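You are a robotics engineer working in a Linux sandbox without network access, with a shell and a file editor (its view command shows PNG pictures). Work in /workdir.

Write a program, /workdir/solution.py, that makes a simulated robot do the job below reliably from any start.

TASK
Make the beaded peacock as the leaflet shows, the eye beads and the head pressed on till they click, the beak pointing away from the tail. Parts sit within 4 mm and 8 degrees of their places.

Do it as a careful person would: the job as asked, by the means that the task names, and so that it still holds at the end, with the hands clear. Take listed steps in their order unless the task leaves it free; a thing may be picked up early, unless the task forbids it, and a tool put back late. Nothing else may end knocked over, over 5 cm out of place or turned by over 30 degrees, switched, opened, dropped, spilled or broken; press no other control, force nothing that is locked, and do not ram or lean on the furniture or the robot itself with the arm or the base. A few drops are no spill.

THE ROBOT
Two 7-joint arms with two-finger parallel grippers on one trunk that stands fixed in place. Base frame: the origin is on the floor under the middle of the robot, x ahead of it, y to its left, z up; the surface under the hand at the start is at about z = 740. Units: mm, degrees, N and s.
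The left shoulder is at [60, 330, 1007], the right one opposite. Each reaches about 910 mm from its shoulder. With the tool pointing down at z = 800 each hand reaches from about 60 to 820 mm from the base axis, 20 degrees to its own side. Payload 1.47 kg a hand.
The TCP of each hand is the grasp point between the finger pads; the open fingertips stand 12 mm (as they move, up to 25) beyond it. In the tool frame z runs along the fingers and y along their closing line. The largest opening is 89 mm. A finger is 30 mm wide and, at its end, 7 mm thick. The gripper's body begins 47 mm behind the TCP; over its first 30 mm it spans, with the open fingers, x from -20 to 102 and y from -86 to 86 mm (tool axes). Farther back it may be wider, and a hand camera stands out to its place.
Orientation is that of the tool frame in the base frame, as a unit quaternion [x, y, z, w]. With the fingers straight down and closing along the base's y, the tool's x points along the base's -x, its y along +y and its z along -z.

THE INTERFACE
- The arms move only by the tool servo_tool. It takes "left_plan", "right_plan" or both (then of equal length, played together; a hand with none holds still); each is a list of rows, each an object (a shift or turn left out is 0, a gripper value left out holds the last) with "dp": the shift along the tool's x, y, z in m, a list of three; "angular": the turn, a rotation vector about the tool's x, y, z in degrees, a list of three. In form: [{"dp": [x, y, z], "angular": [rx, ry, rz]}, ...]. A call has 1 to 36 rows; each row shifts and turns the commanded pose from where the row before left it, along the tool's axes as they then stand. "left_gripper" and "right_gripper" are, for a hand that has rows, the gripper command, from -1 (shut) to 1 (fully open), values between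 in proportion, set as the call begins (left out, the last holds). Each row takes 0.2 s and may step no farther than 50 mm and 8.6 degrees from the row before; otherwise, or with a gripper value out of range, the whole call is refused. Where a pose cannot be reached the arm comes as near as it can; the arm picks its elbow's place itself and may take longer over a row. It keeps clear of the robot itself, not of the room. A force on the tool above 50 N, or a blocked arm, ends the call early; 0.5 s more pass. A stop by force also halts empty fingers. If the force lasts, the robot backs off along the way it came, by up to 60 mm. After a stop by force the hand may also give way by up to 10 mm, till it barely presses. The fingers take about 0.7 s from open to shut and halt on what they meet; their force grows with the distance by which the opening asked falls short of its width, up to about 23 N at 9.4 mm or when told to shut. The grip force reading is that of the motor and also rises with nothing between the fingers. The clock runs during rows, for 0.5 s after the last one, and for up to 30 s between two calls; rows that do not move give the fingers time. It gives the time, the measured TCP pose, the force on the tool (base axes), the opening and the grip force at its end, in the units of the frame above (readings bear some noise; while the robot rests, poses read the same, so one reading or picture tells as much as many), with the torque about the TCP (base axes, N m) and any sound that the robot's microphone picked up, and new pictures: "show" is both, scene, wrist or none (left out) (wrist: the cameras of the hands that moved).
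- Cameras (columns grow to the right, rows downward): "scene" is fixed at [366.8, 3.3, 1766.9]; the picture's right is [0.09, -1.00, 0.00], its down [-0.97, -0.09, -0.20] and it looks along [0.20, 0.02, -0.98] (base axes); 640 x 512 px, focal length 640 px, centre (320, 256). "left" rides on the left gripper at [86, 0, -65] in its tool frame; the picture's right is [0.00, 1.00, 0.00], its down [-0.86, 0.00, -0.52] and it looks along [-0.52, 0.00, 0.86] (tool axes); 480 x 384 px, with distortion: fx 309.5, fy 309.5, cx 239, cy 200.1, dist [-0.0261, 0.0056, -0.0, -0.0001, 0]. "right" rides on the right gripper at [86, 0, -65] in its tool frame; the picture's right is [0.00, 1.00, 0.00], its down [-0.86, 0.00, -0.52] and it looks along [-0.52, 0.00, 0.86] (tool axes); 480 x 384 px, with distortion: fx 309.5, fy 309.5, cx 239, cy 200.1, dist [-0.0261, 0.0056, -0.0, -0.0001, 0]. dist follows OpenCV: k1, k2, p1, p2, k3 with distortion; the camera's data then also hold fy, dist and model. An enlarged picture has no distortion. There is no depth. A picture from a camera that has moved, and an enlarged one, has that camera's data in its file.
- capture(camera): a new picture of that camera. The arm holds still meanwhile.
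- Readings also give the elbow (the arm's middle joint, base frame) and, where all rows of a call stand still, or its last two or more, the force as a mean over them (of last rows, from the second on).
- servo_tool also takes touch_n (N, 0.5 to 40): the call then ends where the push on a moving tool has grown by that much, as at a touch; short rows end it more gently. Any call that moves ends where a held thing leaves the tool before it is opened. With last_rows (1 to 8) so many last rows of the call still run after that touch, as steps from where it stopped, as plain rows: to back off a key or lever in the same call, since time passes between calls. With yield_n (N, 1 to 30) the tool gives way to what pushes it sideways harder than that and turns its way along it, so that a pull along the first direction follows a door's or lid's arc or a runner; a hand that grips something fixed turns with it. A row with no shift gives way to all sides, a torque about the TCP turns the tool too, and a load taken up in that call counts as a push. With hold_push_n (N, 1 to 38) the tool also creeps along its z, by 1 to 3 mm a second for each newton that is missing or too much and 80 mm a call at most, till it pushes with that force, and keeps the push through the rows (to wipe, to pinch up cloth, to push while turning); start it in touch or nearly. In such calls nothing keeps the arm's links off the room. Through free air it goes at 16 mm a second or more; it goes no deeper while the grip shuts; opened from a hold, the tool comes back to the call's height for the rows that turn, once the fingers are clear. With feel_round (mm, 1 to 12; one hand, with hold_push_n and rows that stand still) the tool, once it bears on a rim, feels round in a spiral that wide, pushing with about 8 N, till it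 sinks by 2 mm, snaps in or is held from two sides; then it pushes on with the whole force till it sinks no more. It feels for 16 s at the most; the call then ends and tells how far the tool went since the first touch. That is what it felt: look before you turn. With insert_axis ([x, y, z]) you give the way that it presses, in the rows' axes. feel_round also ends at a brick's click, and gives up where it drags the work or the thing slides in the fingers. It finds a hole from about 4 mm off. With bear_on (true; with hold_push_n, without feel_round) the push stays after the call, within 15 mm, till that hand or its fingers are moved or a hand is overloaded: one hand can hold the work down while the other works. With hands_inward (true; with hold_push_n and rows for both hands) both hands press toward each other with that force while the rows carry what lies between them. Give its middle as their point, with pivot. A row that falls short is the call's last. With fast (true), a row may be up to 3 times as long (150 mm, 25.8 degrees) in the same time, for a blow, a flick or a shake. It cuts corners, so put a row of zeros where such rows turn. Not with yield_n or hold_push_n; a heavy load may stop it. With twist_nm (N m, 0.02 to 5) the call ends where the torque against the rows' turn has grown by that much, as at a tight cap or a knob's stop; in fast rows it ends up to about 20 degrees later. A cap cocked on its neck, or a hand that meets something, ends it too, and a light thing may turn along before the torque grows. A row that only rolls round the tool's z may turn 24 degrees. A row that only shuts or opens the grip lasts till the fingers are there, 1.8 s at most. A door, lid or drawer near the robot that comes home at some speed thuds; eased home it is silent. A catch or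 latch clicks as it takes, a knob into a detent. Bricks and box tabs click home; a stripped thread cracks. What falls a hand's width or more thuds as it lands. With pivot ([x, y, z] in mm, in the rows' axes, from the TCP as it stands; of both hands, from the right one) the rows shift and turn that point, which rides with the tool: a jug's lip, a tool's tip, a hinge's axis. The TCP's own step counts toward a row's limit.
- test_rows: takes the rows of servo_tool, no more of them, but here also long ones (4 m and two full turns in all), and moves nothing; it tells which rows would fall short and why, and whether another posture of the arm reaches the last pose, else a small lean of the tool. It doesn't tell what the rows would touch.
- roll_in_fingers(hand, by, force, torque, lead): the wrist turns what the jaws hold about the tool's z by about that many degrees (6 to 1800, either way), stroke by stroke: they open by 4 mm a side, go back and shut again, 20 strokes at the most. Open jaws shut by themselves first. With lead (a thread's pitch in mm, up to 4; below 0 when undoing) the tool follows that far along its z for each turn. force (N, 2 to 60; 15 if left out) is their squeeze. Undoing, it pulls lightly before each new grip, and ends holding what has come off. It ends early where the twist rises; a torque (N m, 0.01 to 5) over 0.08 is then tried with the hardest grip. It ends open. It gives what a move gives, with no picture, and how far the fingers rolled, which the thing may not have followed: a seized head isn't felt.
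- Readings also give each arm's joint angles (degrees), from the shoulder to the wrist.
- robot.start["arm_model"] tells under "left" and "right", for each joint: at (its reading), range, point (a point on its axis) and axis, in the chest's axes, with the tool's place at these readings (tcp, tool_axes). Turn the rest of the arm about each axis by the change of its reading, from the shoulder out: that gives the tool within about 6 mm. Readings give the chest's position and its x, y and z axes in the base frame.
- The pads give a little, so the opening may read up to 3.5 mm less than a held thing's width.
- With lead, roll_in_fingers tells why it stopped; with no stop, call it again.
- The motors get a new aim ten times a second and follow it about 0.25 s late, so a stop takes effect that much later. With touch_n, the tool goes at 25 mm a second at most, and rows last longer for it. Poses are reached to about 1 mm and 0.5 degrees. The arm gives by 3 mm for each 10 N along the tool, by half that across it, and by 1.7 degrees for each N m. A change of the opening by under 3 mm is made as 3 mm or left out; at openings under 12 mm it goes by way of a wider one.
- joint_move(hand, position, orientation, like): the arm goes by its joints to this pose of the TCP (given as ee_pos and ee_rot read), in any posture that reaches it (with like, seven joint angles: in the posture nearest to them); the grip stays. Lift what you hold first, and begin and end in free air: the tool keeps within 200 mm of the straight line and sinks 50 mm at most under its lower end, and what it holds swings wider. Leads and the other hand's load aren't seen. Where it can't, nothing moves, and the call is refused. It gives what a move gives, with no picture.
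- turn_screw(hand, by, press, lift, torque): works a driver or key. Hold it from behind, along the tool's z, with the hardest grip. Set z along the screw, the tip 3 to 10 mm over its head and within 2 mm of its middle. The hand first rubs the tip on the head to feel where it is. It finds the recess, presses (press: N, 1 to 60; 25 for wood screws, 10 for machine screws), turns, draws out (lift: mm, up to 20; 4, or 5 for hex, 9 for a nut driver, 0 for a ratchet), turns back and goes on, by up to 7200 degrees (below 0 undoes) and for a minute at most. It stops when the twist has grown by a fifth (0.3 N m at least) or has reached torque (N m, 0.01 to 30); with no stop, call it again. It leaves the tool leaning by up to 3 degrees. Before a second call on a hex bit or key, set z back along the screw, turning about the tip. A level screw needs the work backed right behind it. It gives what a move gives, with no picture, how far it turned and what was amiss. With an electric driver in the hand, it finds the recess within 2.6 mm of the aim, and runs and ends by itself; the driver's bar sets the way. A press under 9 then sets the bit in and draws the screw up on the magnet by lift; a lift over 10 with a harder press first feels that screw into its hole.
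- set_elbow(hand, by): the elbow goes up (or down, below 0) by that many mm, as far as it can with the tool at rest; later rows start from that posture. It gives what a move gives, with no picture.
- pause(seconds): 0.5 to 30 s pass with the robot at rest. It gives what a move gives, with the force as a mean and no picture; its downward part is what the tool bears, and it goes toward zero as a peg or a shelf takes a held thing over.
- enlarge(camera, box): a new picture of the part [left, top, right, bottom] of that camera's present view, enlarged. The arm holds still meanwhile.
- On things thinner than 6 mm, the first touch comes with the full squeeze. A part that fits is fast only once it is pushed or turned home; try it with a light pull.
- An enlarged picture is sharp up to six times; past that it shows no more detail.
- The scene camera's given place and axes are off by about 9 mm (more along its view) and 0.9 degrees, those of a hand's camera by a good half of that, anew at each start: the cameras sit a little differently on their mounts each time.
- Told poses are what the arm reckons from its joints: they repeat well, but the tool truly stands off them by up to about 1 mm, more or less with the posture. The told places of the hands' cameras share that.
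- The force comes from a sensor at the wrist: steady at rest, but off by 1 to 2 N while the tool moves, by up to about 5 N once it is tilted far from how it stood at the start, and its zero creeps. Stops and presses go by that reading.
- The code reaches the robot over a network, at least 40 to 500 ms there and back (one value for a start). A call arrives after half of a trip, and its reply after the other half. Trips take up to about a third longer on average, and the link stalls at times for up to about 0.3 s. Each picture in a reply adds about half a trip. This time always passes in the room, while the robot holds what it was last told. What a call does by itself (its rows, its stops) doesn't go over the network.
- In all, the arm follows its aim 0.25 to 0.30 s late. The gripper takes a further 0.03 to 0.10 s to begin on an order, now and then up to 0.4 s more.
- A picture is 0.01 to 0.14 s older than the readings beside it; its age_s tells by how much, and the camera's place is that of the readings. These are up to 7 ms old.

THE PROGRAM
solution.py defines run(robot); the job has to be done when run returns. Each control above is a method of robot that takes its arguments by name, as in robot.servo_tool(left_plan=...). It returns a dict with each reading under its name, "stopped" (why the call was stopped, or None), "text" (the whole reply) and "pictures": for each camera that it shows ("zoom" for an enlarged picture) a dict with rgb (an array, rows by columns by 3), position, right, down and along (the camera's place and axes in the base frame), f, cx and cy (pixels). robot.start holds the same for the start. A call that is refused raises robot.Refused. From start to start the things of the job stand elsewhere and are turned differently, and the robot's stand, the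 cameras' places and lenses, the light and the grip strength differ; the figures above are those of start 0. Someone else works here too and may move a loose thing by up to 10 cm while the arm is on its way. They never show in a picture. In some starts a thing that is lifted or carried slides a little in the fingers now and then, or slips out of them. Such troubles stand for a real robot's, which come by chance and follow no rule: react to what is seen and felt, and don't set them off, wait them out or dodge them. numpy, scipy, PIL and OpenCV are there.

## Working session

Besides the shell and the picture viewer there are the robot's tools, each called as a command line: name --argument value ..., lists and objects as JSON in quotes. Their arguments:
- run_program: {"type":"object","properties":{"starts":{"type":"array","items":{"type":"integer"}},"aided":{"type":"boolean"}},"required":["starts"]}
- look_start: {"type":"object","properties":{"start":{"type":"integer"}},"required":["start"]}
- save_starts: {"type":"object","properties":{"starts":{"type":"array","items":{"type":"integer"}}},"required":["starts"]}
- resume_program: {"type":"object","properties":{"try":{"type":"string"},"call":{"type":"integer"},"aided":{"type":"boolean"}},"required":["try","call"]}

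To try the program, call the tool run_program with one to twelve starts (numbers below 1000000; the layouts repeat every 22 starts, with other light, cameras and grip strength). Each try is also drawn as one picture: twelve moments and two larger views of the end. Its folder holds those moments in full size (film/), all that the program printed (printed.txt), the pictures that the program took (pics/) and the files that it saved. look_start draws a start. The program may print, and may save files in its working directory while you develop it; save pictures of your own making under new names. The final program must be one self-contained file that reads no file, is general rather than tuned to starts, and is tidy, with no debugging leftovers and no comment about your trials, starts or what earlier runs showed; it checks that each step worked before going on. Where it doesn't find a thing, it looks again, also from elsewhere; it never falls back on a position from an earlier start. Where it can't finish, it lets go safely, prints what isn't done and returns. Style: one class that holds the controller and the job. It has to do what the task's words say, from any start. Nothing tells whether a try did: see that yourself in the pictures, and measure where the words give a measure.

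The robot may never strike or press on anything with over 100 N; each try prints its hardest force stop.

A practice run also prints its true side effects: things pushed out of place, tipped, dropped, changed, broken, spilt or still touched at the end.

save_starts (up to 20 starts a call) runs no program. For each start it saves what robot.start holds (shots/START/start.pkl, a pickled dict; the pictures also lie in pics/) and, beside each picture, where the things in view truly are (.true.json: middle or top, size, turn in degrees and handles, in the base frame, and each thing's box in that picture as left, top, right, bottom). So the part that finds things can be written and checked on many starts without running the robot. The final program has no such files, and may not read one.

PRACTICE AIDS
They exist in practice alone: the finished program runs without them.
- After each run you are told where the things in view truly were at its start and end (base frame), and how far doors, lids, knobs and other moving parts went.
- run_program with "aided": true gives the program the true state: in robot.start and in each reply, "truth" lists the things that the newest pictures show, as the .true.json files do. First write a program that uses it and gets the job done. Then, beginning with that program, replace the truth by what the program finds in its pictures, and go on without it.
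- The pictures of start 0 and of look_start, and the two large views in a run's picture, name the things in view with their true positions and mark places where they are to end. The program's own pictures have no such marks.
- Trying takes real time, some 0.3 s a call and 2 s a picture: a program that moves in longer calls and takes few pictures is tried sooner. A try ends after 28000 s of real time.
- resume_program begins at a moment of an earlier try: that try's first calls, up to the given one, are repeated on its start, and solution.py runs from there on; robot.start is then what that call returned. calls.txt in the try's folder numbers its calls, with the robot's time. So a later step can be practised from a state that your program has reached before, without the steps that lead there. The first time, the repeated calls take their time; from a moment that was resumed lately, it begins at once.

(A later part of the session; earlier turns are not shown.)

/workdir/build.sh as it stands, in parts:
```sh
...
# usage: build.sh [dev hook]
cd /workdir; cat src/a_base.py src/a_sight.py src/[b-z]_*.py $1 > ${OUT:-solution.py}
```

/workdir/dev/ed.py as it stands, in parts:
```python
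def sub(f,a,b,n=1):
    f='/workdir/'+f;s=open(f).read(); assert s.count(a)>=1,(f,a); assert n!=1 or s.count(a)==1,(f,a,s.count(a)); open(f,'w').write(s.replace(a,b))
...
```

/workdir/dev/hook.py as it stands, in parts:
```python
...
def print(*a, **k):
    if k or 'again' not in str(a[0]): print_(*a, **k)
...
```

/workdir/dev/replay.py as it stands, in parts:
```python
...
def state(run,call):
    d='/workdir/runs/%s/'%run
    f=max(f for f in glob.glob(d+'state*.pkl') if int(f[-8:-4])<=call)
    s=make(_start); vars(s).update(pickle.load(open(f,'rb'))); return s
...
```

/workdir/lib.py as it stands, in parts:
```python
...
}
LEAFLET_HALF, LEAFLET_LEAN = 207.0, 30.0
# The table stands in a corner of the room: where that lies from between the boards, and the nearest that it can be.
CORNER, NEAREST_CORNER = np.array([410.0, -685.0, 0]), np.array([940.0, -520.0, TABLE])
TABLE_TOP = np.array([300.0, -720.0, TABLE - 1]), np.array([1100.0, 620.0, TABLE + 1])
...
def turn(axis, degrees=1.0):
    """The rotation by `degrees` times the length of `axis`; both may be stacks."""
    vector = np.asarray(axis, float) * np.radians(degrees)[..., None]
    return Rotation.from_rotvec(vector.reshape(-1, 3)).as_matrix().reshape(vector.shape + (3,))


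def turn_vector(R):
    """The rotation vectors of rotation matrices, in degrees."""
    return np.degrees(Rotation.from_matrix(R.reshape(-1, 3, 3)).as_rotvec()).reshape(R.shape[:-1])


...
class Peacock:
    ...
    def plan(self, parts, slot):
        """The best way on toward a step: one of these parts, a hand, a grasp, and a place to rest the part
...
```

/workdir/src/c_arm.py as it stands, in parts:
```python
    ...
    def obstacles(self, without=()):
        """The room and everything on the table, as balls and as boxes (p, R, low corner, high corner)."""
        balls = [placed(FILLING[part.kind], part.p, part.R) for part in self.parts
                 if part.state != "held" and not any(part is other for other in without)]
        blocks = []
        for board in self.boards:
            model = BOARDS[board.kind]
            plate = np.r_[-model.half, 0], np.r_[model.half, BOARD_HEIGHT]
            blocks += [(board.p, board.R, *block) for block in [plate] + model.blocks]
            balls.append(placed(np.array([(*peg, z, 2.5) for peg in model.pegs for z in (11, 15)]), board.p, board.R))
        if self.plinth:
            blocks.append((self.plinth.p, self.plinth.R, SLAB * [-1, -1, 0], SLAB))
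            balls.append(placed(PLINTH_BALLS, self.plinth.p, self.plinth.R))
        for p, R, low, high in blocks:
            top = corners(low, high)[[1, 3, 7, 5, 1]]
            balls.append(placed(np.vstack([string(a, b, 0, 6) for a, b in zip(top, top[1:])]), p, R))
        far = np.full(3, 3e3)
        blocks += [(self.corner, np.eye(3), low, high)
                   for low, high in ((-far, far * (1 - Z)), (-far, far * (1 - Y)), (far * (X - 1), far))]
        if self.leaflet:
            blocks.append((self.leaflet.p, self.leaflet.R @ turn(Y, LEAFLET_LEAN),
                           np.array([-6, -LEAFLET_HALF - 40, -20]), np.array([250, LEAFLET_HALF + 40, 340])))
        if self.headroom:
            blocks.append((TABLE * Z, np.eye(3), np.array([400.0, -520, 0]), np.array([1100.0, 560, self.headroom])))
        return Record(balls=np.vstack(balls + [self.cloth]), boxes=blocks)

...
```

```bash
cd /workdir && cat src/f_see.py; cat dev/replay.py dev/ed.py
```

```text
    # ---------------------------------------------------------------- seeing

    def look(self, hand, target=None, size=None):
        """A view from a hand's camera: all of it, or enlarged to be `size` high about the target."""
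        box = np.array([0, 0, 480, 384])
        if target is not None:
            eye, axes = self.camera(hand, *self.pose(hand))
            pixel, span = project(Record(eye=eye, axes=axes, f=310.0, centre=np.array([240, 196])), target)
            half = np.array([5, 4]) * int(np.clip(size / span / 8, 10, 48))
            middle = np.clip(pixel.round().astype(int), half, box[2:] - half)
            box = np.r_[middle - half, middle + half]
        picture = self.robot.enlarge(camera=hand, box=box.tolist())["pictures"]["zoom"]
        view = self.develop(hand, picture, {side: (*self.pose(side), self.opening(side)) for side in HANDS})
        for side in HANDS:
            for pixels in silhouette(view, self.held[side].kind, *self.carried(side)) if self.held[side] else []:
                paint(view.clear, pixels.mean(0) + 1.3 * (pixels - pixels.mean(0)), 0)
        return view

    def develop(self, hand, picture, grippers):
        """Makes a view of a picture. A camera's first picture is mostly table, and sets its white balance."""
        image = cv2.GaussianBlur(picture["rgb"].astype(np.float32), (0, 0), 0.7)
        image /= self.greys.setdefault(hand, np.median(image[:250].reshape(-1, 3), 0))
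        view = Record(hand=hand, tool=grippers[hand][:2], image=image, maps=colour_maps(image), f=picture["f"],
                      centre=np.array([picture["cx"], picture["cy"]]), clear=np.full(image.shape[:2], 255, np.uint8),
                      blocks=[block for gripper in grippers.values() for block in hand_blocks(*gripper)])
        view.eye, view.axes = self.camera(hand, *view.tool)
        for p, R, low, high in view.blocks:
            pixels, span = project(view, p + corners(low - 3, high + 3) @ R.T)
            if span.min() * view.f > 15:
                paint(view.clear, pixels, 0)
        return view

    @staticmethod
    def expect(thing, shift, twist, pivot=None, axes=np.eye(3)):
        """Sets how far a thing may be off its present pose: mm along the axes, and degrees about them."""
        spread = np.r_[np.broadcast_to(shift, 3), np.radians(np.broadcast_to(twist, 3))]
        thing.prior = Record(p=thing.p, R=thing.R, pivot=thing.p if pivot is None else pivot, axes=axes, spread=spread,
                             reach=1.5 + 2.5 * np.max(shift) + 0.9 * np.max(twist))

    def fit(self, views, things, reaches, calibrate=False, without=()):
        """Moves things till their outlines lie on the edges in the views, searching within each reach in turn.

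        Each view may shift a little, as the arm stands off its told pose; with `calibrate` the cameras' mounts
        move too. Each thing gets the counts of its outline's points that each view shows and that it confirms."""
        first_view, first_mount = 6 * len(things), 6 * len(things) + 3 * len(views)
        loose = np.tile([6, 6, 8, 0.012, 0.012, 0.012], 2) if calibrate else np.full(12, 1e-6)
        nudges = [0.5 if calibrate else 0.3 + length(view.eye - things[0].p) / 500 for view in views]
        spread = np.concatenate([thing.prior.spread for thing in things] + [np.repeat(nudges, 3), loose])
        state, mounts = np.zeros(len(spread)), dict(self.mounts)
        for i, thing in enumerate(things):
            prior, twist = thing.prior, thing.R @ thing.prior.R.T
            moved = thing.p - prior.pivot - twist @ (prior.p - prior.pivot)
            state[6 * i:6 * i + 6] = np.r_[moved @ prior.axes, np.radians(turn_vector(twist)) @ prior.axes]
        eyes = [thing for thing in things if thing.kind == "eye"]
        for reach in reaches:
            for eye in eyes if reach >= 3 else ():
                roll = turn(Z, match_pattern(views, eye.p[None], eye.R[None])[2][0])
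                eye.R, eye.prior.R = eye.R @ roll, eye.prior.R @ roll
            world = self.obstacles([*things, *without])
            world.balls = np.vstack([world.balls[world.balls[:, 3] > 1]] + [
                placed(FILLING[thing.kind], thing.p, thing.R) for thing in things if thing.kind in FILLING])
            boxes = [box for box in world.boxes if box[3][2] < 50]
            blocks = []
            for k, view in enumerate(views):
                view.eye, view.axes = self.camera(view.hand, *view.tool)
                view.eye = view.eye + state[first_view + 3 * k:][:3]
                for i, thing in enumerate(things):
                    points, normals, offsets, noise, strength = self.edges_of(
                        view, thing, Record(balls=world.balls, boxes=boxes + view.blocks), min(reach, thing.prior.reach))
                    J = np.zeros((len(points), len(state)))
                    lever = points - thing.prior.pivot - thing.prior.axes @ state[6 * i:][:3]
                    J[:, 6 * i:6 * i + 6] = np.c_[normals @ thing.prior.axes, np.cross(lever, normals) @ thing.prior.axes]
                    J[:, first_view + 3 * k:][:, :3] = -normals
                    J[:, first_mount + 6 * HANDS.index(view.hand):][:, :6] = -np.c_[
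                        normals @ view.axes, np.cross(points - view.eye, normals) @ view.axes]
                    blocks.append((J, offsets, noise, strength, np.full(len(points), i * len(views) + k)))
            J, offsets, noise, strength, owner = (np.concatenate(column) for column in zip(*blocks))
            error = np.zeros(len(J))
            for _ in range(6):
                weight = strength / (1 + (error / np.maximum(noise, reach / 6)) ** 2) ** 2 / (2 * noise) ** 2
                normal = J.T @ (weight[:, None] * J) + np.diag(spread ** -2)
                step = np.linalg.solve(normal, J.T @ (weight * offsets) - state / spread ** 2)
                error = offsets - J @ step
            state += step
            for i, thing in enumerate(things):
                prior, (shift, twist) = thing.prior, state[6 * i:6 * i + 6].reshape(2, 3) @ thing.prior.axes.T
                twist = turn(np.degrees(twist))
                thing.p, thing.R = prior.pivot + shift + twist @ (prior.p - prior.pivot), twist @ prior.R
            for hand, (shift, twist) in zip(HANDS, state[first_mount:].reshape(2, 2, 3)):
                place, axes = mounts[hand]
                self.mounts[hand] = place + axes @ shift, axes @ turn(np.degrees(twist))
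        agrees = (strength > 0) & (abs(error) < 2.5 * noise)
        shown, confirmed = (np.bincount(owner, w, len(things) * len(views)).reshape(len(things), -1) for w in (None, agrees))
        root = np.linalg.cholesky(np.linalg.inv(normal))
        for i, thing in enumerate(things):
            thing.shown, thing.confirmed, thing.spread = shown[i], confirmed[i], root[6 * i:6 * i + 6]
        for eye in eyes:
            eye.confirmed *= min(1, match_pattern(views, eye.p[None], eye.R[None])[1][0] / 0.75) ** 2
        for view in views:
            view.eye, view.axes = self.camera(view.hand, *view.tool)

    @staticmethod
    def edges_of(view, thing, world, reach):
        """The visible points of a thing's outline, with the way that each can be measured, and the offset,
        noise and strength of the edge found there."""
        points, normals, pieces = outline(view, thing)
        pixels, span = project(view, points)
        keep = in_picture(view, pixels, 5)
        if keep.any():
            keep[keep] = ~hidden(view.eye, points[keep], world)
        points, normals, pieces, pixels, span = (a[keep] for a in (points, normals, pieces, pixels, span))
        if not len(points):
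            return points, points, span, span, span
        colours = np.array([piece.colour for piece in SHAPES[thing.kind]])[pieces]
        offsets, strength = find_edges(view, pixels, normals, colours, max(reach / span.mean(), 1.5))
        ways = np.c_[normals, -(normals * (pixels - view.centre)).sum(1) / view.f] @ view.axes.T
        noise = np.hypot(0.35 * span, np.where(colours == "dark", 0.4, 0.15))
        return points, ways, offsets * span, noise, np.where(strength > 0.15, strength, 0)

    @staticmethod
    def agreement(thing, views=slice(None)):
        """The share of a fitted thing's visible outline that the views confirm."""
        return thing.confirmed[views].sum() / max(thing.shown[views].sum(), 12)

    @staticmethod
    def explain(views, thing):
        """Takes a thing's pixels out of the search for others."""
        for view in views:
            cover = np.zeros_like(view.free)
            for pixels in silhouette(view, thing.kind, thing.p, thing.R):
                paint(cover, pixels, 1)
            view.free[cover > 0] = 0
            view.seeds[cv2.dilate(cover, np.ones((5, 5), np.uint8)) > 0] = 0

    def begin_search(self, views):
        """Opens the views to a search of the table's top, but for the grippers and the leaflet."""
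        for view in views:
            view.free = view.clear.copy()
            if self.leaflet:
                sheet = corners([0, -LEAFLET_HALF, 4], [0, LEAFLET_HALF, 150]) @ turn(Y, LEAFLET_LEAN).T
                pixels, span = project(view, self.leaflet.p + sheet @ self.leaflet.R.T)
                if span.min() * view.f > 15:
                    paint(view.free, pixels, 0)
            ways = sight_line(view, np.dstack(np.indices(view.free.shape)[::-1]))
            spots = view.eye + ways * (TABLE - view.eye[2]) / np.minimum(ways[..., 2:], -1e-3)
            view.seeds = view.free * (box_gap(spots, *TABLE_TOP) < 0) * (view.axes[2, 2] < -0.6)

    def find_plinth(self, views):
        """The plinth's rough pose, by its gold hub and post, or None."""
        self.begin_search(views)
        for view in views:
            view.free[(view.maps["vivid"] > 110) & (view.maps["gold"] < 110)] = 0
        options = [(0, 0, None, None)]
        for _ in range(4):
            radius, view, pixel = deepest_spot(views, "gold")
            if radius < 4 or max(option[1] for option in options) > 0.5:
                break
            options.append(match(views, "plinth", view.eye, sight_line(view, pixel)))
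            cv2.circle(view.seeds, pixel.astype(int), 40, 0, -1)
        _, share, p, R = max(options, key=lambda option: option[0])
        return Record(kind="plinth", p=p, R=R) if share > 0.15 else None

    def find_furniture(self, views):
        """Finds the leaflet by its pale foot, the boards by their wooden rims, and the cloth by its colour."""
        ends = np.array([[0, -LEAFLET_HALF + 10], [0, LEAFLET_HALF - 10]])
        p, R = find_flat(views, "pale", 1, [(*(ends + [x, 0]), 16, weight) for x, weight in ((9, 1), (-9, -1))],
                         (740, 930), (-250, 300))
        self.leaflet, self.boards = Record(p=p, R=R), []
        for kind, model in BOARDS.items():
            strokes = []
            for inset, width, weight in ((9, 6, -0.5), (1.5, 4, 1)):
                rim = corners(np.r_[inset - model.half, 0], np.r_[model.half - inset, 0])[[0, 2, 6, 4, 0], :2]
                strokes += [(a, b, width, weight) for a, b in zip(rim, rim[1:])]
            strokes += [(low[:2] + 13, high[:2] - 13, 26, 0.2) for low, high in model.blocks]
            p, R = find_flat(views, "wood", BOARD_HEIGHT, strokes, (420, 820), model.side)
            board = Record(kind=kind, p=p, R=R)
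            self.expect(board, (5, 5, 0.1), (0.1, 0.1, 3))
            self.fit(views, [board], (4, 2, 1.5))
            self.boards.append(board)
        self.corner = np.mean([board.p for board in self.boards], 0) * [1, 1, 0] + CORNER + TABLE * Z
        plane, cloth = chart(views, "cloth", 15)
        folds = plane[::10, ::10][cv2.blur(cloth, (15, 15))[::10, ::10] > 130]
        self.cloth = np.c_[folds, np.full(len(folds), 22)]

    def find_parts(self, views):
        """Adds the loose parts that the views show and that are not yet known, thickest first."""
        self.begin_search(views)
        for thing in [self.plinth] + [part for part in self.parts if part.state != "held"]:
            self.explain(views, thing)
        boxes = self.obstacles().boxes
        for _ in range(45):
            radius, view, pixel = deepest_spot(views, "vivid")
            if radius < 3.5 or not self.missing():
                return
            disc = np.zeros_like(view.seeds)
            cv2.circle(disc, pixel.astype(int), int(radius * view.f / (view.eye[2] - TABLE)) + 2, 1, -1)
            view.seeds[disc > 0] = 0
            shares = {name: view.maps[name][disc > 0].mean() for name in ("green", "teal", "blue")}
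            colour = "green" if shares["green"] > 30 else max(shares, key=shares.get)
            options = [match(views, kind, view.eye, sight_line(view, pixel), boxes) + (kind,)
                       for kind in SEED_KINDS[colour] if 0.35 < radius / FILLING[kind][:, 3].max() < 2]
            if not options:
                continue
            _, share, p, R, kind = max(options, key=lambda option: option[0])
            if share > 0.2 and kind in self.missing():
                part = Record(kind=kind, p=p, R=R, state="loose", views=views, rests=0)
                if self.refine(part, views) > 0.4:
                    self.parts.append(part)
                    self.explain(views, part)

    def missing(self):
        return [kind for kind, count in NEEDED.items() if sum(part.kind == kind for part in self.parts) < count]

    def refine(self, part, views):
        """Fits a resting part in each way that it can lie there, and then freely, till one fits well.
        Gives the share of its outline that is confirmed."""
        axis, trials = part.R[:, 2], []

        def attempt(p, R, rise, twists, reaches=(5, 3, 2, 1.5, 1.2)):
            trial = Record(kind=part.kind, p=p, R=R)
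            self.expect(trial, (3, 3, rise), twists, axes=frame(Z, axis))
            self.fit(views, [trial], reaches, without=[part])
            trials.append(trial)
            trials.sort(key=self.agreement, reverse=True)
            return self.agreement(trials[0])

        if axis[2] > 0.9:
            share = attempt(part.p, part.R, 0.7, (3, 3, 15) if part.kind == "quill" else (1.5, 1.5, 15))
        else:
            turns = [part.R] + [frame(axis, Z) @ turn(Z, roll) for roll in HEAD_ROLLS if part.kind == "head"]
            turns += [turn(Z, 180.0) @ R for R in turns if part.kind in ("eye", "head", "quill")]
            turns += [frame(side * unit(axis * [1, 1, 0]) - EYE_DIP * Z) for side in (1, -1) if part.kind == "eye"]
            for R in turns:
                share = attempt(part.p, R, 1.0, (5, 1.5 if part.kind == "head" else 6, 10))
                if share > 0.8:
                    break
        if part.kind == "eye" and share < 0.7:
            share = attempt(*search_pattern(views, trials[0].p), 3, 15)
        if share < 0.5:
            share = attempt(part.p, trials[0].R, 4, 20, (9, 7, 5, 3, 2, 1.5))
        vars(part).update(vars(trials[0]))
        return share
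"""Rebuilds views from a run's saved pictures (runs with dev/hook.py)."""
import sys,re,json;sys.path[:0]=['/workdir','/workdir/dev']
from data import *
_start=pickle.load(open('/workdir/shots/0/start.pkl','rb'))
def state(run,call):
    d='/workdir/runs/%s/'%run
    f=max(f for f in glob.glob(d+'state*.pkl') if int(f[-8:-4])<=call)
    s=make(_start); vars(s).update(pickle.load(open(f,'rb'))); return s
def enlarges(run):
    d='/workdir/runs/%s/'%run
    refused=[int(l[:4]) for l in open(d+'log.txt') if 'REFUSED' in l]
    calls=[int(l.split()[0]) for l in open(d+'calls.txt') if 'enlarge' in l]
    for r in refused: calls=[c+(c>=r) for c in calls]
    return dict(zip(calls,sorted((f[:-4] for f in glob.glob(d+'pics/*zoom.png')),key=lambda f:int(f.split('/')[-1][:-5]))))
def pic_of(run,call): return enlarges(run)[call]
def view(s,run,call,hand,opening=50,other=None):
    f=pic_of(run,call); j=json.load(open(f+'.json'))
    A=np.array([j['right'],j['down'],j['along']]).T; R=A@CAMERA_AXES.T; R=frame(R[:,2],R[:,0]); p=np.array(j['position'])-R@CAMERA_PLACE
    j['rgb']=cv2.imread(f+'.png')[...,::-1]
    h=s.arms[OTHER[hand]].home
    return s.develop(hand,j,{hand:(p,R,opening),OTHER[hand]:other or (h.p,h.R,50)})
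def checks(run,kind):
    "(call, hand, planned position, agreement)"
    out=[]
    for l in open('/workdir/runs/%s/log.txt'%run):
        m=re.search(r'== plan (\w+) \w+ (left|right) cost [\d.]+ (\[.*?\])',l)
        if m: plan=m; fresh=True
        m=re.search(r'check (\w+) moved .* agree ([\d.]+)',l)
        if m and m[1]==kind and fresh: out.append((int(l[:4]),plan[2],np.array(eval(plan[3])),float(m[2])))
        if m or 'comb' in l: fresh=False
    return out
def survey_views(s,run,call):
    "views of the last survey before call"
    L=[l for l in open('/workdir/runs/%s/log.txt'%run) if re.match(r'\s*\d+\s+\d+ survey',l) and int(l[:4])<=call]
    a,b=int(L[-2][:4]),int(L[-1][:4]); out=[]
    for c,f in enlarges(run).items():
        j=json.load(open(f+'.json'))
        if a<c<=b and j['f']<330 and j['along'][2]<-0.9: out.append(view(s,run,c,'left' if j['position'][1]>30 else 'right'))
    return out
def sub(f,a,b,n=1):
    f='/workdir/'+f;s=open(f).read(); assert s.count(a)>=1,(f,a); assert n!=1 or s.count(a)==1,(f,a,s.count(a)); open(f,'w').write(s.replace(a,b))
def method(f,name,new):
    "replace method `name` (with decorators) by text new ('' deletes)"
    import re
    f='/workdir/'+f;s=open(f).read()
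    m=re.search(r'^(    @\w+\n)?    def %s\(.*?(?=^    @|^    def |^    # ----|^def |^\ndef |\Z)'%name,s,re.S|re.M);assert m,name
    tail=s[m.end():]
    open(f,'w').write(s[:m.start()]+(new.strip('\n')+'\n'+('\n' if tail else '') if new else '')+tail)
```

```bash
cd /workdir && cat dev/hook.py; cat dev/sum.sh; ls runs | tail -30; ls runs/026_start52 | head -30
```

```text
import resource, pickle, time, traceback, os
np.set_printoptions(precision=1, suppress=True, linewidth=200)
cv2.setNumThreads(1)
RESUME = None
STOP_AT = None
SOFT = []
UNSETTLE = []
CROOKED = []
MOVED = []
DUMP = []
ROLL = []
print_ = print
def print(*a, **k):
    if k or 'again' not in str(a[0]): print_(*a, **k)
class Dev:
    calls = 0; s = None; n = 0; truth = {}
    f = open('log.txt', 'w')
def log(*a): print('%4d %5.0f' % (Dev.calls, Dev.s.now['t'] if Dev.s else 0), *a, file=Dev.f, flush=True)
def r1(x): return np.round(x, 1).tolist()
class Spy:
    def __init__(s, robot): s.r = robot; s.start = robot.start; s.Refused = robot.Refused
    def __getattr__(s, name):
        def call(**k):
            Dev.calls += 1
            try: r = getattr(s.r, name)(**k)
            except s.Refused as e:
                log('REFUSED', name, {a: r1(b) for a, b in k.items() if a in ('position', 'like')}, k.get('hand'), r1(Dev.s.joints(k['hand'])) if 'hand' in k else '', e); raise
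            if r.get('stopped') and ('touch_n' not in k or 'touch' not in r['stopped']): log('STOPPED', name, r['stopped'])
            if r.get('heard'): log('HEARD', r['heard'])
            if Dev.trace and name == 'servo_tool':
                h = 'left' if 'left_plan' in k else 'right'
                Dev.trace(h, r, k)
            return r
        return call
Dev.trace = None
def overlay(s, v, things, centre, size=340):
    im = np.ascontiguousarray(np.clip(v.image * 130, 0, 255).astype(np.uint8)[..., ::-1])
    w = s.obstacles(things); w.balls = np.vstack([w.balls[w.balls[:, 3] > 1]] + [placed(FILLING[t.kind], t.p, t.R) for t in things if t.kind in FILLING]); w.boxes = [b for b in w.boxes if b[3][2] < 50] + v.blocks
    for t in things:
        P, ways, off, noise, st = s.edges_of(v, t, w, 1.2)
        for a, o, n, q in zip(project(v, P)[0], off, noise, st):
            cv2.circle(im, tuple(np.round(a * 16).astype(int)), 10, (0, 255, 0) if q > 0 and abs(o) < 2.5 * n else (0, 255, 255) if q > 0 else (0, 0, 255), -1, cv2.LINE_AA, 4)
    return im
def dump(s, tag, views, things):
    Dev.n += 1
    ims = [cv2.resize(overlay(s, v, things, None), (480, 384), interpolation=cv2.INTER_AREA) for v in views[-4:]]
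    if ims: cv2.imwrite('o%03d_%s.jpg' % (Dev.n, tag), np.hstack(ims), [1, 88]); return 'o%03d' % Dev.n
def wrap(name):
    def deco(f):
        old = getattr(Peacock, name)
        setattr(Peacock, name, lambda s, *a, **k: f(lambda: old(s, *a, **k), s, *a, **k))
    return deco
@wrap('fit')
def _(go, s, views, things, *a, **k): Dev.views, Dev.things = views, things; return go()
@wrap('survey')
def _(go, s):
    log('survey')
    try: go()
    except s.Setback as e: log('SETBACK', e); raise
    finally: log('surveyed', s.plinth and (r1(s.plinth.p), r1(turn_vector(s.plinth.R)[2]), 'agree %.2f' % s.agreement(s.plinth)), 'missing', s.missing(), [(p.kind, *np.round(p.p).astype(int).tolist()) for p in s.parts if p.state == 'loose'])
@wrap('travel')
def _(go, s, hand, p, R, q):
    ok = go()
    if not ok: log('TRAVEL FAILED', hand, r1(p), 'at', r1(s.pose(hand)[0]), 'q', r1(s.joints(hand)), 'want', r1(q), s.now['stopped'])
    return ok
@wrap('bring_camera')
def _(go, s, hand, *a, **k):
    ok = go()
    if not ok: log('NO CAMERA PLACE', hand)
    return ok
@wrap('plan')
def _(go, s, parts, slot):
    t = time.process_time(); p = go(); kind = parts[0].kind
    if p:
        g = s.grasps[kind]; i = p.grasp
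        log('== plan', kind, slot, p.hand, 'cost %.1f' % p.cost, r1(p.part.p), 'up %.2f' % p.part.R[2, 2], 'slant %.0f h %.0f w %.1f gc %.1f' % (angle(-g.R[i][:, 2], Z), g.height[i], g.width[i], g.cost[i]), p.rest and ('rest', r1(p.rest.p), 'up %.1f' % p.rest.R[2, 2]), 'cpu %.0f' % (time.process_time() - t))
    else: log('== no plan', kind, slot)
    return p
@wrap('check_part')
def _(go, s, hand, part):
    p0 = part.p; n = Dev.n
    try: go()
    finally: log('check', part.kind, 'moved', r1(part.p - p0), 'agree %.2f of %d' % (s.agreement(part, -1), part.shown[-1]), dump(s, 'check', part.views[-1:], [part]))
@wrap('take')
def _(go, s, plan):
    go(); log('took', 'opening %.1f of %.1f' % (s.opening(plan.hand), plan.part.width), 'grip', s.now[plan.hand + '_gripper_force'])
@wrap('sight_in')
def _(go, s, hand, slot):
    part = s.held[hand]; site = s.site(part.kind, slot); g0 = part.grip; pl = s.plinth.p
    if (part.kind, slot) in MOVED: MOVED.remove((part.kind, slot)); s.lose(None, 'forced move')
    if (part.kind, slot) in DUMP:
        DUMP.remove((part.kind, slot)); old = s.placings; s.placings = lambda *a: [np.array([np.inf])]
        try: s.free_hand(hand)
        finally: del s.placings
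    try: go()
    finally: log('sight', 'grip', r1(part.grip[0] - g0[0]), r1(turn_vector(part.grip[1] @ g0[1].T)), 'mouth', r1(s.site(part.kind, slot).mouth - site.mouth), 'plinth', r1(s.plinth.p - pl), 'doubt %.2f' % s.doubt(*Dev.things[:2], site), [(t.confirmed.astype(int).tolist(), t.shown.tolist()) for t in Dev.things], dump(s, 'sight', Dev.views, Dev.things))
def traced(name):
    @wrap(name)
    def _(go, s, hand, site, course=None):
        global CLICK_PUSH
        if course: site = s.site(s.held[hand].kind, site)
        p = course.end if course else s.seated_tool(hand, site)[0]; z = course.zero if course else s.force(hand); rows = []
        Dev.trace = lambda h, r, k: rows.append('%s F%s' % (r1((np.array(r[h + '_ee_pos']) - p) @ site.R), r1((np.array(r[h + '_wrist_force']) - z) @ site.R)) + ('*' if r.get('heard') else ''))
        CLICK_PUSH = 42
        if course and s.undone()[0] in SOFT and s.held[hand].width > SHOULDER: CLICK_PUSH = 6; course.hardest = 13
        ok = None
        try: ok = go(); return ok
        finally: Dev.trace = None; log(name, bool(ok), 'opening', s.opening(hand), ' | '.join(rows[name == 'thread':]).replace(', ', ' '))
for n in ('thread', 'push_home'): traced(n)
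@wrap('grip_shoulder')
def _(go, s, hand, course):
    e = course.end; go(); log('shoulder rise %.0f' % length(course.end - e), 'width %.1f' % s.held[hand].width, 'opening', s.opening(hand), 'F', r1(s.force(hand) - course.zero), 'push %.1f' % s.push_on(hand, course))
@wrap('check_feathers')
def _(go, s, views):
    fit = s.fit; out = []
    def spy(v, things, *a, **k): fit(v, things, *a, **k); out.append('%.2f/%d' % (s.agreement(things[0]), things[0].shown.sum()))
    s.fit = spy
    try: go()
    finally: del s.fit
    if out: log('feathers', *out)
@wrap('search_fingers')
def _(go, s, hand, views):
    keep = Dev.views, Dev.things; t = go(); Dev.views, Dev.things = keep; part = s.held[hand]
    log('search_fingers %.2f against %.2f' % (s.agreement(t), s.agreement(part)), r1((t.p - part.p) @ s.pose(hand)[1]), 'TAKEN' * (s.agreement(t) > s.agreement(part) + 0.08).item()); return t
@wrap('settle')
def _(go, s, part): log('settle', part.kind, part.slot); go()
@wrap('plan_combing')
def _(go, s, part):
    t = time.process_time(); p = go()
    log('comb plan', part.kind, r1(part.p), p and (p.hand, 'cost %.1f' % p.cost, 'draw', r1(p.draw), 'off', r1(p.p - part.p), 'lean %.0f' % angle(p.R[:, 2], -Z), 'open %.0f' % p.opening), 'cpu %.0f' % (time.process_time() - t)); return p
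@wrap('search_seat')
def _(go, s, kind, slot):
    n = Dev.calls; go()
    if Dev.calls > n: log('search_seat', kind, slot, s.parts[-1].kind, s.parts[-1].state, '%.2f' % s.agreement(s.parts[-1]))
@wrap('leaning_feathers')
def _(go, s, limit):
    r = go(); fs = Dev.things[1:]
    inp = [((f.riders[-1].p - s.site('quill', k).p) @ s.site('quill', k).R)[1] for k, f in enumerate(fs)]
    log('leans', r1([f.lean for f in fs]), 'in-plane', r1(inp), 'agree', [round(s.agreement(f), 2).item() for f in Dev.things], r1(s.plinth.p), r1(turn_vector(s.plinth.R)[2]), len(Dev.views), dump(s, 'inspect', Dev.views, [p for p in s.parts if p.state == 'set'])); return r
@wrap('right_feather')
def _(go, s, f):
    p = f.p; rows = []; across = s.plinth.R[:, 1]
    Dev.trace = lambda h, r, k: rows.append('%s y%.1f w%.1f g%.0f' % (h[0], (np.array(r[h + '_ee_pos']) - s.plinth.p) @ across - HUB[1], r[h + '_opening'], r[h + '_gripper_force']))
    try: go()
    finally: Dev.trace = None; log('right', f.riders[0].slot, 'lean %.1f seen %.1f agree %.2f/%d' % (f.lean, (f.p - p) @ across, s.agreement(f), f.shown.sum()), ' | '.join(rows[-5:]), dump(s, 'right', Dev.views, [f]))
Dev.quiet = False
@wrap('let_go')
def _(go, s, hand, slot):
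    part = s.held[hand]; Dev.views = []
    try: go()
    finally:
        if part.state != 'held':
            site = s.site(part.kind, slot); log('confirm', r1((part.p - site.p) @ site.R), 'tilt %.1f' % angle(part.R[:, 2], site.R[:, 2]), 'roll %.0f' % angle(part.R[:, 0], site.R[:, 0]) * (part.kind == 'head'), part.confirmed.astype(int).tolist(), part.shown.tolist(), dump(s, 'confirm', Dev.views, [part]))
    if (part.kind, slot) in UNSETTLE:
        UNSETTLE.remove((part.kind, slot)); s.lose(part, 'forced loss')
@wrap('sits_right')
def _(go, s, part):
    if (part.kind, part.slot) in CROOKED: CROOKED.remove((part.kind, part.slot)); return False
    return go()
@wrap('advance')
def _(go, s, kind, slot):
    if STOP_AT and kind == STOP_AT: raise KeyboardInterrupt
    if not any(s.held.values()) and s.up_to_date:
        st = {k: v for k, v in vars(s).items() if k not in ('robot', 'now', 'grasps')}
        st['parts'] = [Record(**{**vars(p), 'views': []}) for p in s.parts]
        pickle.dump(st, open('state%04d.pkl' % Dev.calls, 'wb'))
    try:
        if (kind, slot) in ROLL:
            ROLL.remove((kind, slot)); s.raking_combs = lambda *a: []
            Dev.trace = lambda h, r, k: log(r1(r[h + '_ee_pos']), r1(r[h + '_wrist_force']), r['stopped'])
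            try: s.comb([p for p in s.parts if (p.kind, p.state) == (kind, 'loose')])
            finally: del s.raking_combs; Dev.trace = None
        go()
    except s.Setback as e: log('SETBACK', kind, slot, e); raise
def run(robot):
    if RESUME:
        st = pickle.load(open(RESUME, 'rb')); Dev.calls = int(RESUME[-8:-4])
        s = Peacock.__new__(Peacock); s.leaning = None; vars(s).update(st); s.robot, s.now = Spy(robot), robot.start; s.aim = {h: s.pose(h) for h in HANDS}; s.grasps = {kind: grasp_table(kind) for kind in PROFILES}
    else: s = Peacock(Spy(robot))
    Dev.s = s
    try: s.build()
    except KeyboardInterrupt: pass
    except Exception: log(traceback.format_exc()); print(traceback.format_exc()[-600:]); return
    s.finish(); log('end', 'cpu %.0f' % time.process_time(), 'MB', resource.getrusage(0).ru_maxrss // 1024, s.undone())
#!/bin/bash
# usage: sum.sh NNN
for d in /workdir/runs/$1_start*; do echo "## ${d##*/} refused $(grep -c REFUSED $d/log.txt) travel $(grep -c 'TRAVEL F' $d/log.txt) nocam $(grep -c 'NO CAM' $d/log.txt) $(tail -1 $d/log.txt | cut -c1-150)"
grep -e SETBACK -e "STOPPED.*\(left the tool\|above\|blocked\)" -e leans -e Error -e 'no plan' -e 'search_seat' -e 'shoulder' -e 'settle' -e TAKEN -e "'rest'" -e 'HEARD [^s]' $d/log.txt | cut -c1-170 | head -${2:-12}
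echo "   snaps $(grep -o '[0-9.]*\]\*' $d/log.txt | tr -d ']*' | tr '\n' ' ')"; done
020_start5
020_start9
021_start14
021_start15
021_start17
021_start18
022_start23
022_start24
022_start26
022_start28
022_start31
022_start37
022_start40
022_start43
023_start28
024_start28
025_start45
025_start46
025_start48
025_start53
025_start57
025_start65
026_start50
026_start51
026_start52
026_start54
026_start56
026_start60
026_start63
026_start75
calls.txt
film
film.png
log.txt
o001_check.jpg
o002_sight.jpg
o003_confirm.jpg
o004_check.jpg
o005_sight.jpg
o006_confirm.jpg
o007_check.jpg
o008_sight.jpg
o009_confirm.jpg
o010_check.jpg
o011_sight.jpg
o012_confirm.jpg
o013_check.jpg
o014_sight.jpg
o015_confirm.jpg
o016_check.jpg
o017_sight.jpg
o018_confirm.jpg
o019_check.jpg
o020_sight.jpg
o021_confirm.jpg
o022_check.jpg
o023_check.jpg
o024_check.jpg
o025_check.jpg
o026_check.jpg
```

```bash
cd /workdir && grep -n -e SETBACK -e 'comb' -e 'no plan' -e surveyed -e 'check navy' runs/026_start52/log.txt | cut -c1-260 | sed -n 1,30p; ls runs/026_start52/*.pkl
```

```text
2:  78   136 surveyed ([690.0, 1.1, 740.8], 168.8, 'agree 0.91') missing [] [('body', 560, -406, 761), ('eye', 797, -348, 753), ('eye', 750, -348, 762), ('eye', 796, -186, 753), ('eye', 656, -310, 762), ('eye', 744, -235, 763), ('head', 624, -266, 758), ('teal
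40: 249   462 check navy moved [-0.3, -0.1, -0.0] agree 0.82 of 67 o016
47: 279   511 check navy moved [-0.3, -0.2, 0.6] agree 0.84 of 77 o019
55: 310   560 check navy moved [-0.1, 0.0, 0.2] agree 0.01 of 71 o022
56: 310   560 SETBACK navy 2 the navy is no longer there
59: 334   598 surveyed ([690.0, 0.9, 740.7], 168.7, 'agree 0.87') missing [] [('body', 561, -406, 761), ('eye', 798, -348, 754), ('eye', 796, -186, 754), ('eye', 751, -347, 763), ('eye', 744, -236, 763), ('eye', 657, -310, 763), ('navy', 837, 256, 749), ('teal
60: 334   598 == no plan navy 2
61: 334   598 comb plan navy [836.9, 255.7, 749.4] ('left', 'cost -4.6', 'draw', [19.8, 19.8, 0.0], 'off', [-9.1, 8.9, 27.0], 'lean 30', 'open 40') cpu 4
62: 341   626 check navy moved [-0.7, -0.2, 0.6] agree 0.88 of 75 o023
63: 345   635 SETBACK navy 2 the navy had to be drawn into the open
66: 369   670 surveyed ([690.1, 1.0, 740.7], 168.7, 'agree 0.86') missing [] [('body', 561, -406, 761), ('eye', 798, -348, 753), ('eye', 796, -186, 754), ('eye', 750, -347, 762), ('eye', 744, -235, 763), ('eye', 657, -309, 762), ('navy', 855, 256, 749), ('teal
67: 369   670 == no plan navy 2
68: 369   670 comb plan navy [854.7, 256.0, 749.5] ('left', 'cost -3.4', 'draw', [19.8, 19.8, -0.0], 'off', [-17.9, 18.0, 25.1], 'lean 55', 'open 34') cpu 2
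69: 375   694 check navy moved [-2.3, -0.1, 0.9] agree 0.90 of 80 o024
70: 379   704 SETBACK navy 2 the navy had to be drawn into the open
73: 402   736 surveyed ([690.2, 1.0, 740.7], 168.8, 'agree 0.87') missing [] [('body', 560, -407, 761), ('eye', 798, -348, 754), ('eye', 796, -186, 754), ('eye', 750, -347, 763), ('eye', 744, -235, 763), ('eye', 657, -310, 763), ('navy', 866, 254, 749), ('teal
74: 402   736 == no plan navy 2
75: 402   736 comb plan navy [865.8, 253.8, 749.5] None cpu 1
76: 402   736 SETBACK navy 2 no navy can be brought to its place
79: 424   781 surveyed ([690.0, 0.8, 740.6], 168.8, 'agree 0.87') missing [] [('body', 561, -406, 761), ('eye', 798, -349, 754), ('eye', 796, -186, 754), ('eye', 750, -348, 763), ('eye', 744, -236, 763), ('eye', 657, -310, 762), ('navy', 865, 254, 749), ('head
80: 424   781 == no plan navy 2
81: 424   781 comb plan navy [865.5, 254.1, 749.2] None cpu 1
82: 424   781 SETBACK navy 2 no navy can be brought to its place
85: 446   824 surveyed ([690.1, 0.9, 740.6], 168.7, 'agree 0.86') missing [] [('body', 561, -406, 761), ('eye', 798, -348, 753), ('eye', 796, -187, 754), ('eye', 744, -236, 763), ('eye', 750, -347, 763), ('eye', 657, -310, 762), ('navy', 866, 254, 749), ('head
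86: 446   824 == no plan navy 2
87: 446   824 comb plan navy [866.2, 254.4, 749.4] ('left', 'cost 1.5', 'draw', [24.2, 14.0, -0.0], 'off', [-12.8, 22.2, 30.8], 'lean 55', 'open 28') cpu 2
88: 453   848 check navy moved [-3.0, -0.0, 1.3] agree 0.87 of 75 o025
89: 457   857 SETBACK navy 2 the navy had to be drawn into the open
92: 481   893 surveyed ([690.0, 0.9, 740.6], 168.8, 'agree 0.86') missing [] [('body', 561, -406, 761), ('eye', 798, -348, 753), ('eye', 796, -186, 754), ('eye', 750, -348, 762), ('eye', 744, -235, 763), ('eye', 657, -310, 762), ('navy', 868, 251, 749), ('teal
93: 481   893 == no plan navy 2
runs/026_start52/state0078.pkl
runs/026_start52/state0111.pkl
runs/026_start52/state0137.pkl
runs/026_start52/state0171.pkl
runs/026_start52/state0202.pkl
runs/026_start52/state0240.pkl
runs/026_start52/state0273.pkl
runs/026_start52/state0303.pkl
runs/026_start52/state0334.pkl
runs/026_start52/state0369.pkl
runs/026_start52/state0402.pkl
runs/026_start52/state0424.pkl
runs/026_start52/state0446.pkl
runs/026_start52/state0481.pkl
runs/026_start52/state0503.pkl
runs/026_start52/state0525.pkl
runs/026_start52/state0547.pkl
runs/026_start52/state0569.pkl
runs/026_start52/state0591.pkl
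runs/026_start52/state0613.pkl
runs/026_start52/state0635.pkl
runs/026_start52/state0657.pkl
runs/026_start52/state0679.pkl
runs/026_start52/state0714.pkl
runs/026_start52/state0736.pkl
runs/026_start52/state0758.pkl
runs/026_start52/state0780.pkl
```

View /workdir/runs/026_start52/film.png

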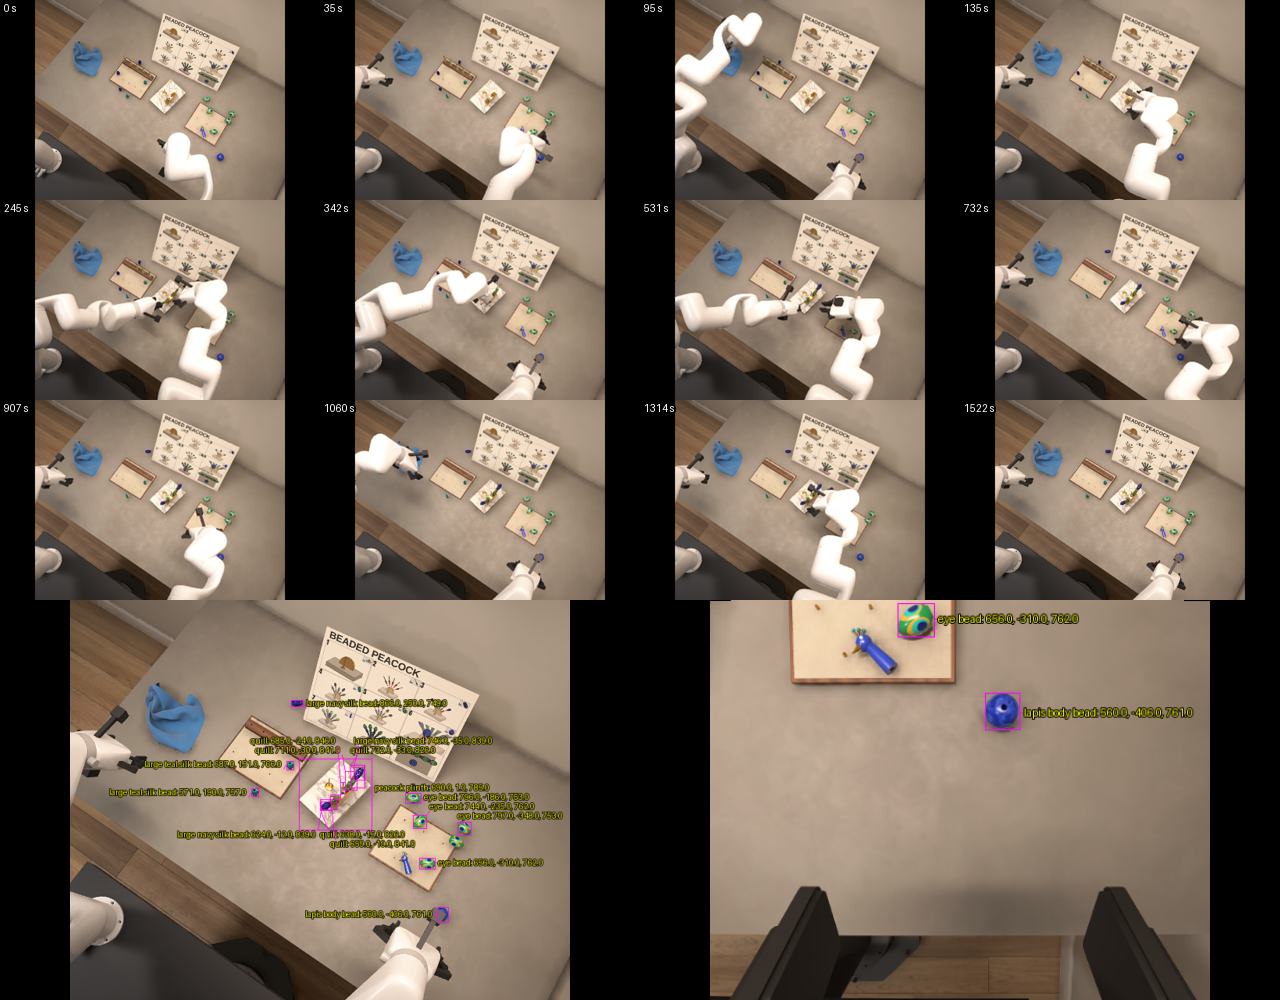

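```bash
cd /workdir && cat > /tmp/e1.py <<'E'
import sys;sys.path[:0]=['/workdir/dev']
from ed import *
sub('src/c_arm.py','''            blocks.append((self.leaflet.p, self.leaflet.R @ turn(Y, LEAFLET_LEAN),
                           np.array([-6, -LEAFLET_HALF - 40, -20]), np.array([250, LEAFLET_HALF + 40, 340])))
''','''            blocks.append((self.leaflet.p, self.leaflet.R @ turn(Y, LEAFLET_LEAN), *LEAFLET_ROOM))
''')
sub('src/a_base.py','''LEAFLET_HALF, LEAFLET_LEAN = 207.0, 30.0
''','''LEAFLET_HALF, LEAFLET_LEAN = 207.0, 30.0
LEAFLET_ROOM = np.array([-6, -LEAFLET_HALF - 15, -20]), np.array([250, LEAFLET_HALF + 15, 340])
''')
E
python3 /tmp/e1.py; OUT=lib.py ./build.sh; cat dev/data.py | head -40; cat > /tmp/t1.py <<'E'
import sys;sys.path[:0]=['/workdir','/workdir/dev']
from replay import *
import time
for c in (334,369,402,780):
    s=state('026_start52',c)
    loose=[p for p in s.parts if (p.kind,p.state)==('navy','loose')]
    t=time.time();p=s.plan(loose,2)
    print(c,loose[0].p.round(),s.leaflet.p.round(),turn_vector(s.leaflet.R).round(1),p and (p.hand,round(p.cost,1),p.rest and p.rest.p),round(time.time()-t,1))
E
python3 /tmp/t1.py
```

```text
import sys,pickle,glob,time;sys.path[:0]=['/workdir','/workdir/dev']
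from lib import *
import lib
from sheet import sheet
np.set_printoptions(precision=1,suppress=True,linewidth=200)
cv2.setNumThreads(1)
KIND={'navy':'navy','teal':'teal','eye bead board':None,'quill board':None,'eye bead':'eye','body':'body','head':'head','quill':'quill','plinth':'plinth'}
def kind_of(n): return next((v for k,v in KIND.items() if k in n),None)
class R_:
    class Refused(Exception): pass
_G={}
def make(start):
    r=R_();r.start=start
    if _G:
        g=lib.grasp_table;lib.grasp_table=_G.get;s=Peacock(r);lib.grasp_table=g
    else: s=Peacock(r);_G.update(s.grasps)
    return s
def load(f):
    d=pickle.load(open(f,'rb'));s=make(d['start'])
    views=[s.develop(v['hand'],v,v['hands']) for v in d['views']]
    T={}
    for L in d['truth']:
        for t in L or []: T[(t['name'],tuple(np.round(np.array(t['centre'])/12)))]=t
    return s,views,list(T.values())
def draw(s,v,things,k=1,box=None):
    im=np.clip(v.image*130,0,255).astype(np.uint8)[...,::-1];im=cv2.resize(im,None,fx=k,fy=k,interpolation=cv2.INTER_CUBIC)
    w=s.obstacles(things);w.balls=np.vstack([w.balls[w.balls[:,3]>1]]+[placed(FILLING[t.kind],t.p,t.R) for t in things if t.kind in FILLING]);w.boxes=[b for b in w.boxes if b[3][2]<50]+v.blocks
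    for t in things:
        P,ways,off,noise,st=s.edges_of(v,t,w,1.2)
        for a,o,n,q in zip(project(v,P)[0],off,noise,st):
            cv2.circle(im,tuple(np.round(((a+.5)*k-.5)*16).astype(int)),10,(0,255,0) if q>0 and abs(o)<2.5*n else (0,255,255) if q>0 else (0,0,255),-1,cv2.LINE_AA,4)
    if box is not None:
        c=((project(v,box[0])[0]+.5)*k).astype(int);im=cv2.getRectSubPix(im,(box[1],box[1]),(float(c[0]),float(c[1])))
    return im
yaw=lambda R:np.degrees(np.arctan2(R[1,0],R[0,0])).round(1)
def calibrated(f):
    s,views,T=load(f'/workdir/runs/017_start{f}/survey.pkl');strips=views[:4]+views[7:11]
    s.plinth=s.find_plinth(strips);s.expect(s.plinth,(10,10,.3),(.1,.1,8));s.fit(views,[s.plinth],(14,10,6,3,2,1.5,1),True)
    return s,views,strips,T
334 [837. 256. 749.] [860.   0. 740.] [0. 0. 4.] ('left', np.float64(15.4), array([440. ,   0. , 749.2])) 7.4
369 [855. 256. 749.] [860.  -6. 740.] [0. 0. 4.] ('left', np.float64(6.0), None) 4.0
402 [866. 254. 749.] [860.  -2. 740.] [0. 0. 4.] ('left', np.float64(6.1), None) 4.2
780 [869. 251. 749.] [858.   4. 740.] [0. 0. 4.] None 3.8
```

```bash
cd /workdir && for d in runs/02[0-6]_start*; do grep -h -B6 -A6 "no longer there" $d/log.txt | grep -e "== plan" -e surveyed -e "no longer" | cut -c1-700 | python3 -c "
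import sys,re
L=sys.stdin.read().splitlines()
pl=None
for l in L:
    m=re.search(r'== plan (\w+) \w+ (left|right) cost [\d.]+ (\[.*?\]) up (\S+)',l)
    if m: cur=m
    if 'no longer' in l: pl=cur
    if 'surveyed' in l and pl:
        parts=eval(l[l.index('missing')+7:].split('] ',1)[1]) if l.rstrip().endswith(']') else []
        import numpy as np
        p=np.array(eval(pl[3])); c=[(round(float(np.hypot(*(np.array(q[1:3])-p[:2])))),q[1:]) for q in parts if q[0]==pl[1]]
        print('$d'[5:],pl[1],p.round(),pl[4],sorted(c)[:3]); pl=None
"; done
```

```text
020_start1 eye [ 734. -244.  763.] 0.96 [(87, (756, -328, 753)), (114, (639, -307, 763)), (145, (597, -198, 763))]
020_start1 eye [589. 710. 752.] -0.12 [(908, (597, -198, 763)), (963, (735, -242, 760))]
020_start1 eye [435.   4. 756.] 0.99 [(1, (436, 3, 754)), (259, (597, -198, 763))]
020_start1 eye [436.   3. 754.] -0.05 []
020_start21 eye [646. 166. 904.] 1.00 [(152, (710, 304, 763))]
020_start4 eye [617. 660. 754.] -0.05 [(29, (635, 683, 754)), (927, (740, -259, 754))]
020_start4 eye [635. 683. 754.] 0.00 [(15, (637, 668, 753)), (949, (740, -260, 754))]
020_start4 eye [637. 668. 753.] 0.00 [(67, (591, 717, 754)), (933, (741, -259, 754))]
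020_start4 eye [591. 717. 754.] -0.00 [(3, (591, 714, 753)), (987, (741, -259, 754))]
020_start4 eye [591. 714. 753.] 0.02 [(983, (740, -258, 754)), (1075, (701, -356, 763))]
020_start4 eye [618. -49. 904.] 1.00 [(731, (637, 682, 754))]
020_start4 eye [637. 682. 754.] -0.00 [(631, (663, 52, 754))]
020_start4 eye [637. 682. 754.] -0.00 []
020_start5 quill [682. 365. 799.] 1.00 [(4, (683, 361, 799)), (88, (681, 277, 799)), (130, (681, 235, 799))]
020_start5 quill [681. 235. 799.] 1.00 [(2, (680, 233, 799)), (41, (681, 194, 799))]
021_start14 quill [664.  39. 841.] 0.92 [(173, (732, 198, 799)), (212, (732, 240, 799))]
021_start14 body [608.  30. 788.] 1.00 [(1, (608, 29, 787))]
021_start17 quill [662. -37. 842.] 0.92 [(244, (732, 197, 799)), (284, (732, 238, 799))]
021_start18 quill [681. 189. 799.] 1.00 [(2, (682, 191, 799)), (40, (682, 149, 799))]
022_start23 navy [651. 257. 766.] 1.00 [(54, (615, 217, 759))]
022_start31 teal [623. 291. 766.] 1.00 [(60, (566, 310, 758))]
022_start37 navy [725. 372. 757.] 1.00 [(65, (749, 312, 749)), (169, (828, 505, 749))]
022_start37 navy [828. 505. 749.] -0.01 [(672, (385, 0, 757))]
022_start40 quill [682. 273. 799.] 1.00 [(4, (682, 269, 799)), (46, (681, 227, 799)), (89, (681, 184, 799))]
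025_start48 eye [ 750. -352.  754.] -0.00 [(49, (701, -358, 764)), (87, (776, -435, 754))]
026_start52 navy [779. 250. 758.] 1.00 [(59, (837, 256, 749))]
026_start54 navy [676. 208. 749.] 0.05 [(59, (698, 154, 750))]
026_start56 body [ 570. -343.  761.] 1.00 [(85, (575, -428, 759))]Traceback (most recent call last):
  File "<string>", line 8, in <module>
    if 'no longer' in l: pl=cur
                            ^^^
NameError: name 'cur' is not defined. Did you mean: 'chr'?
Traceback (most recent call last):
  File "<string>", line 8, in <module>
    if 'no longer' in l: pl=cur
                            ^^^
NameError: name 'cur' is not defined. Did you mean: 'chr'?
```

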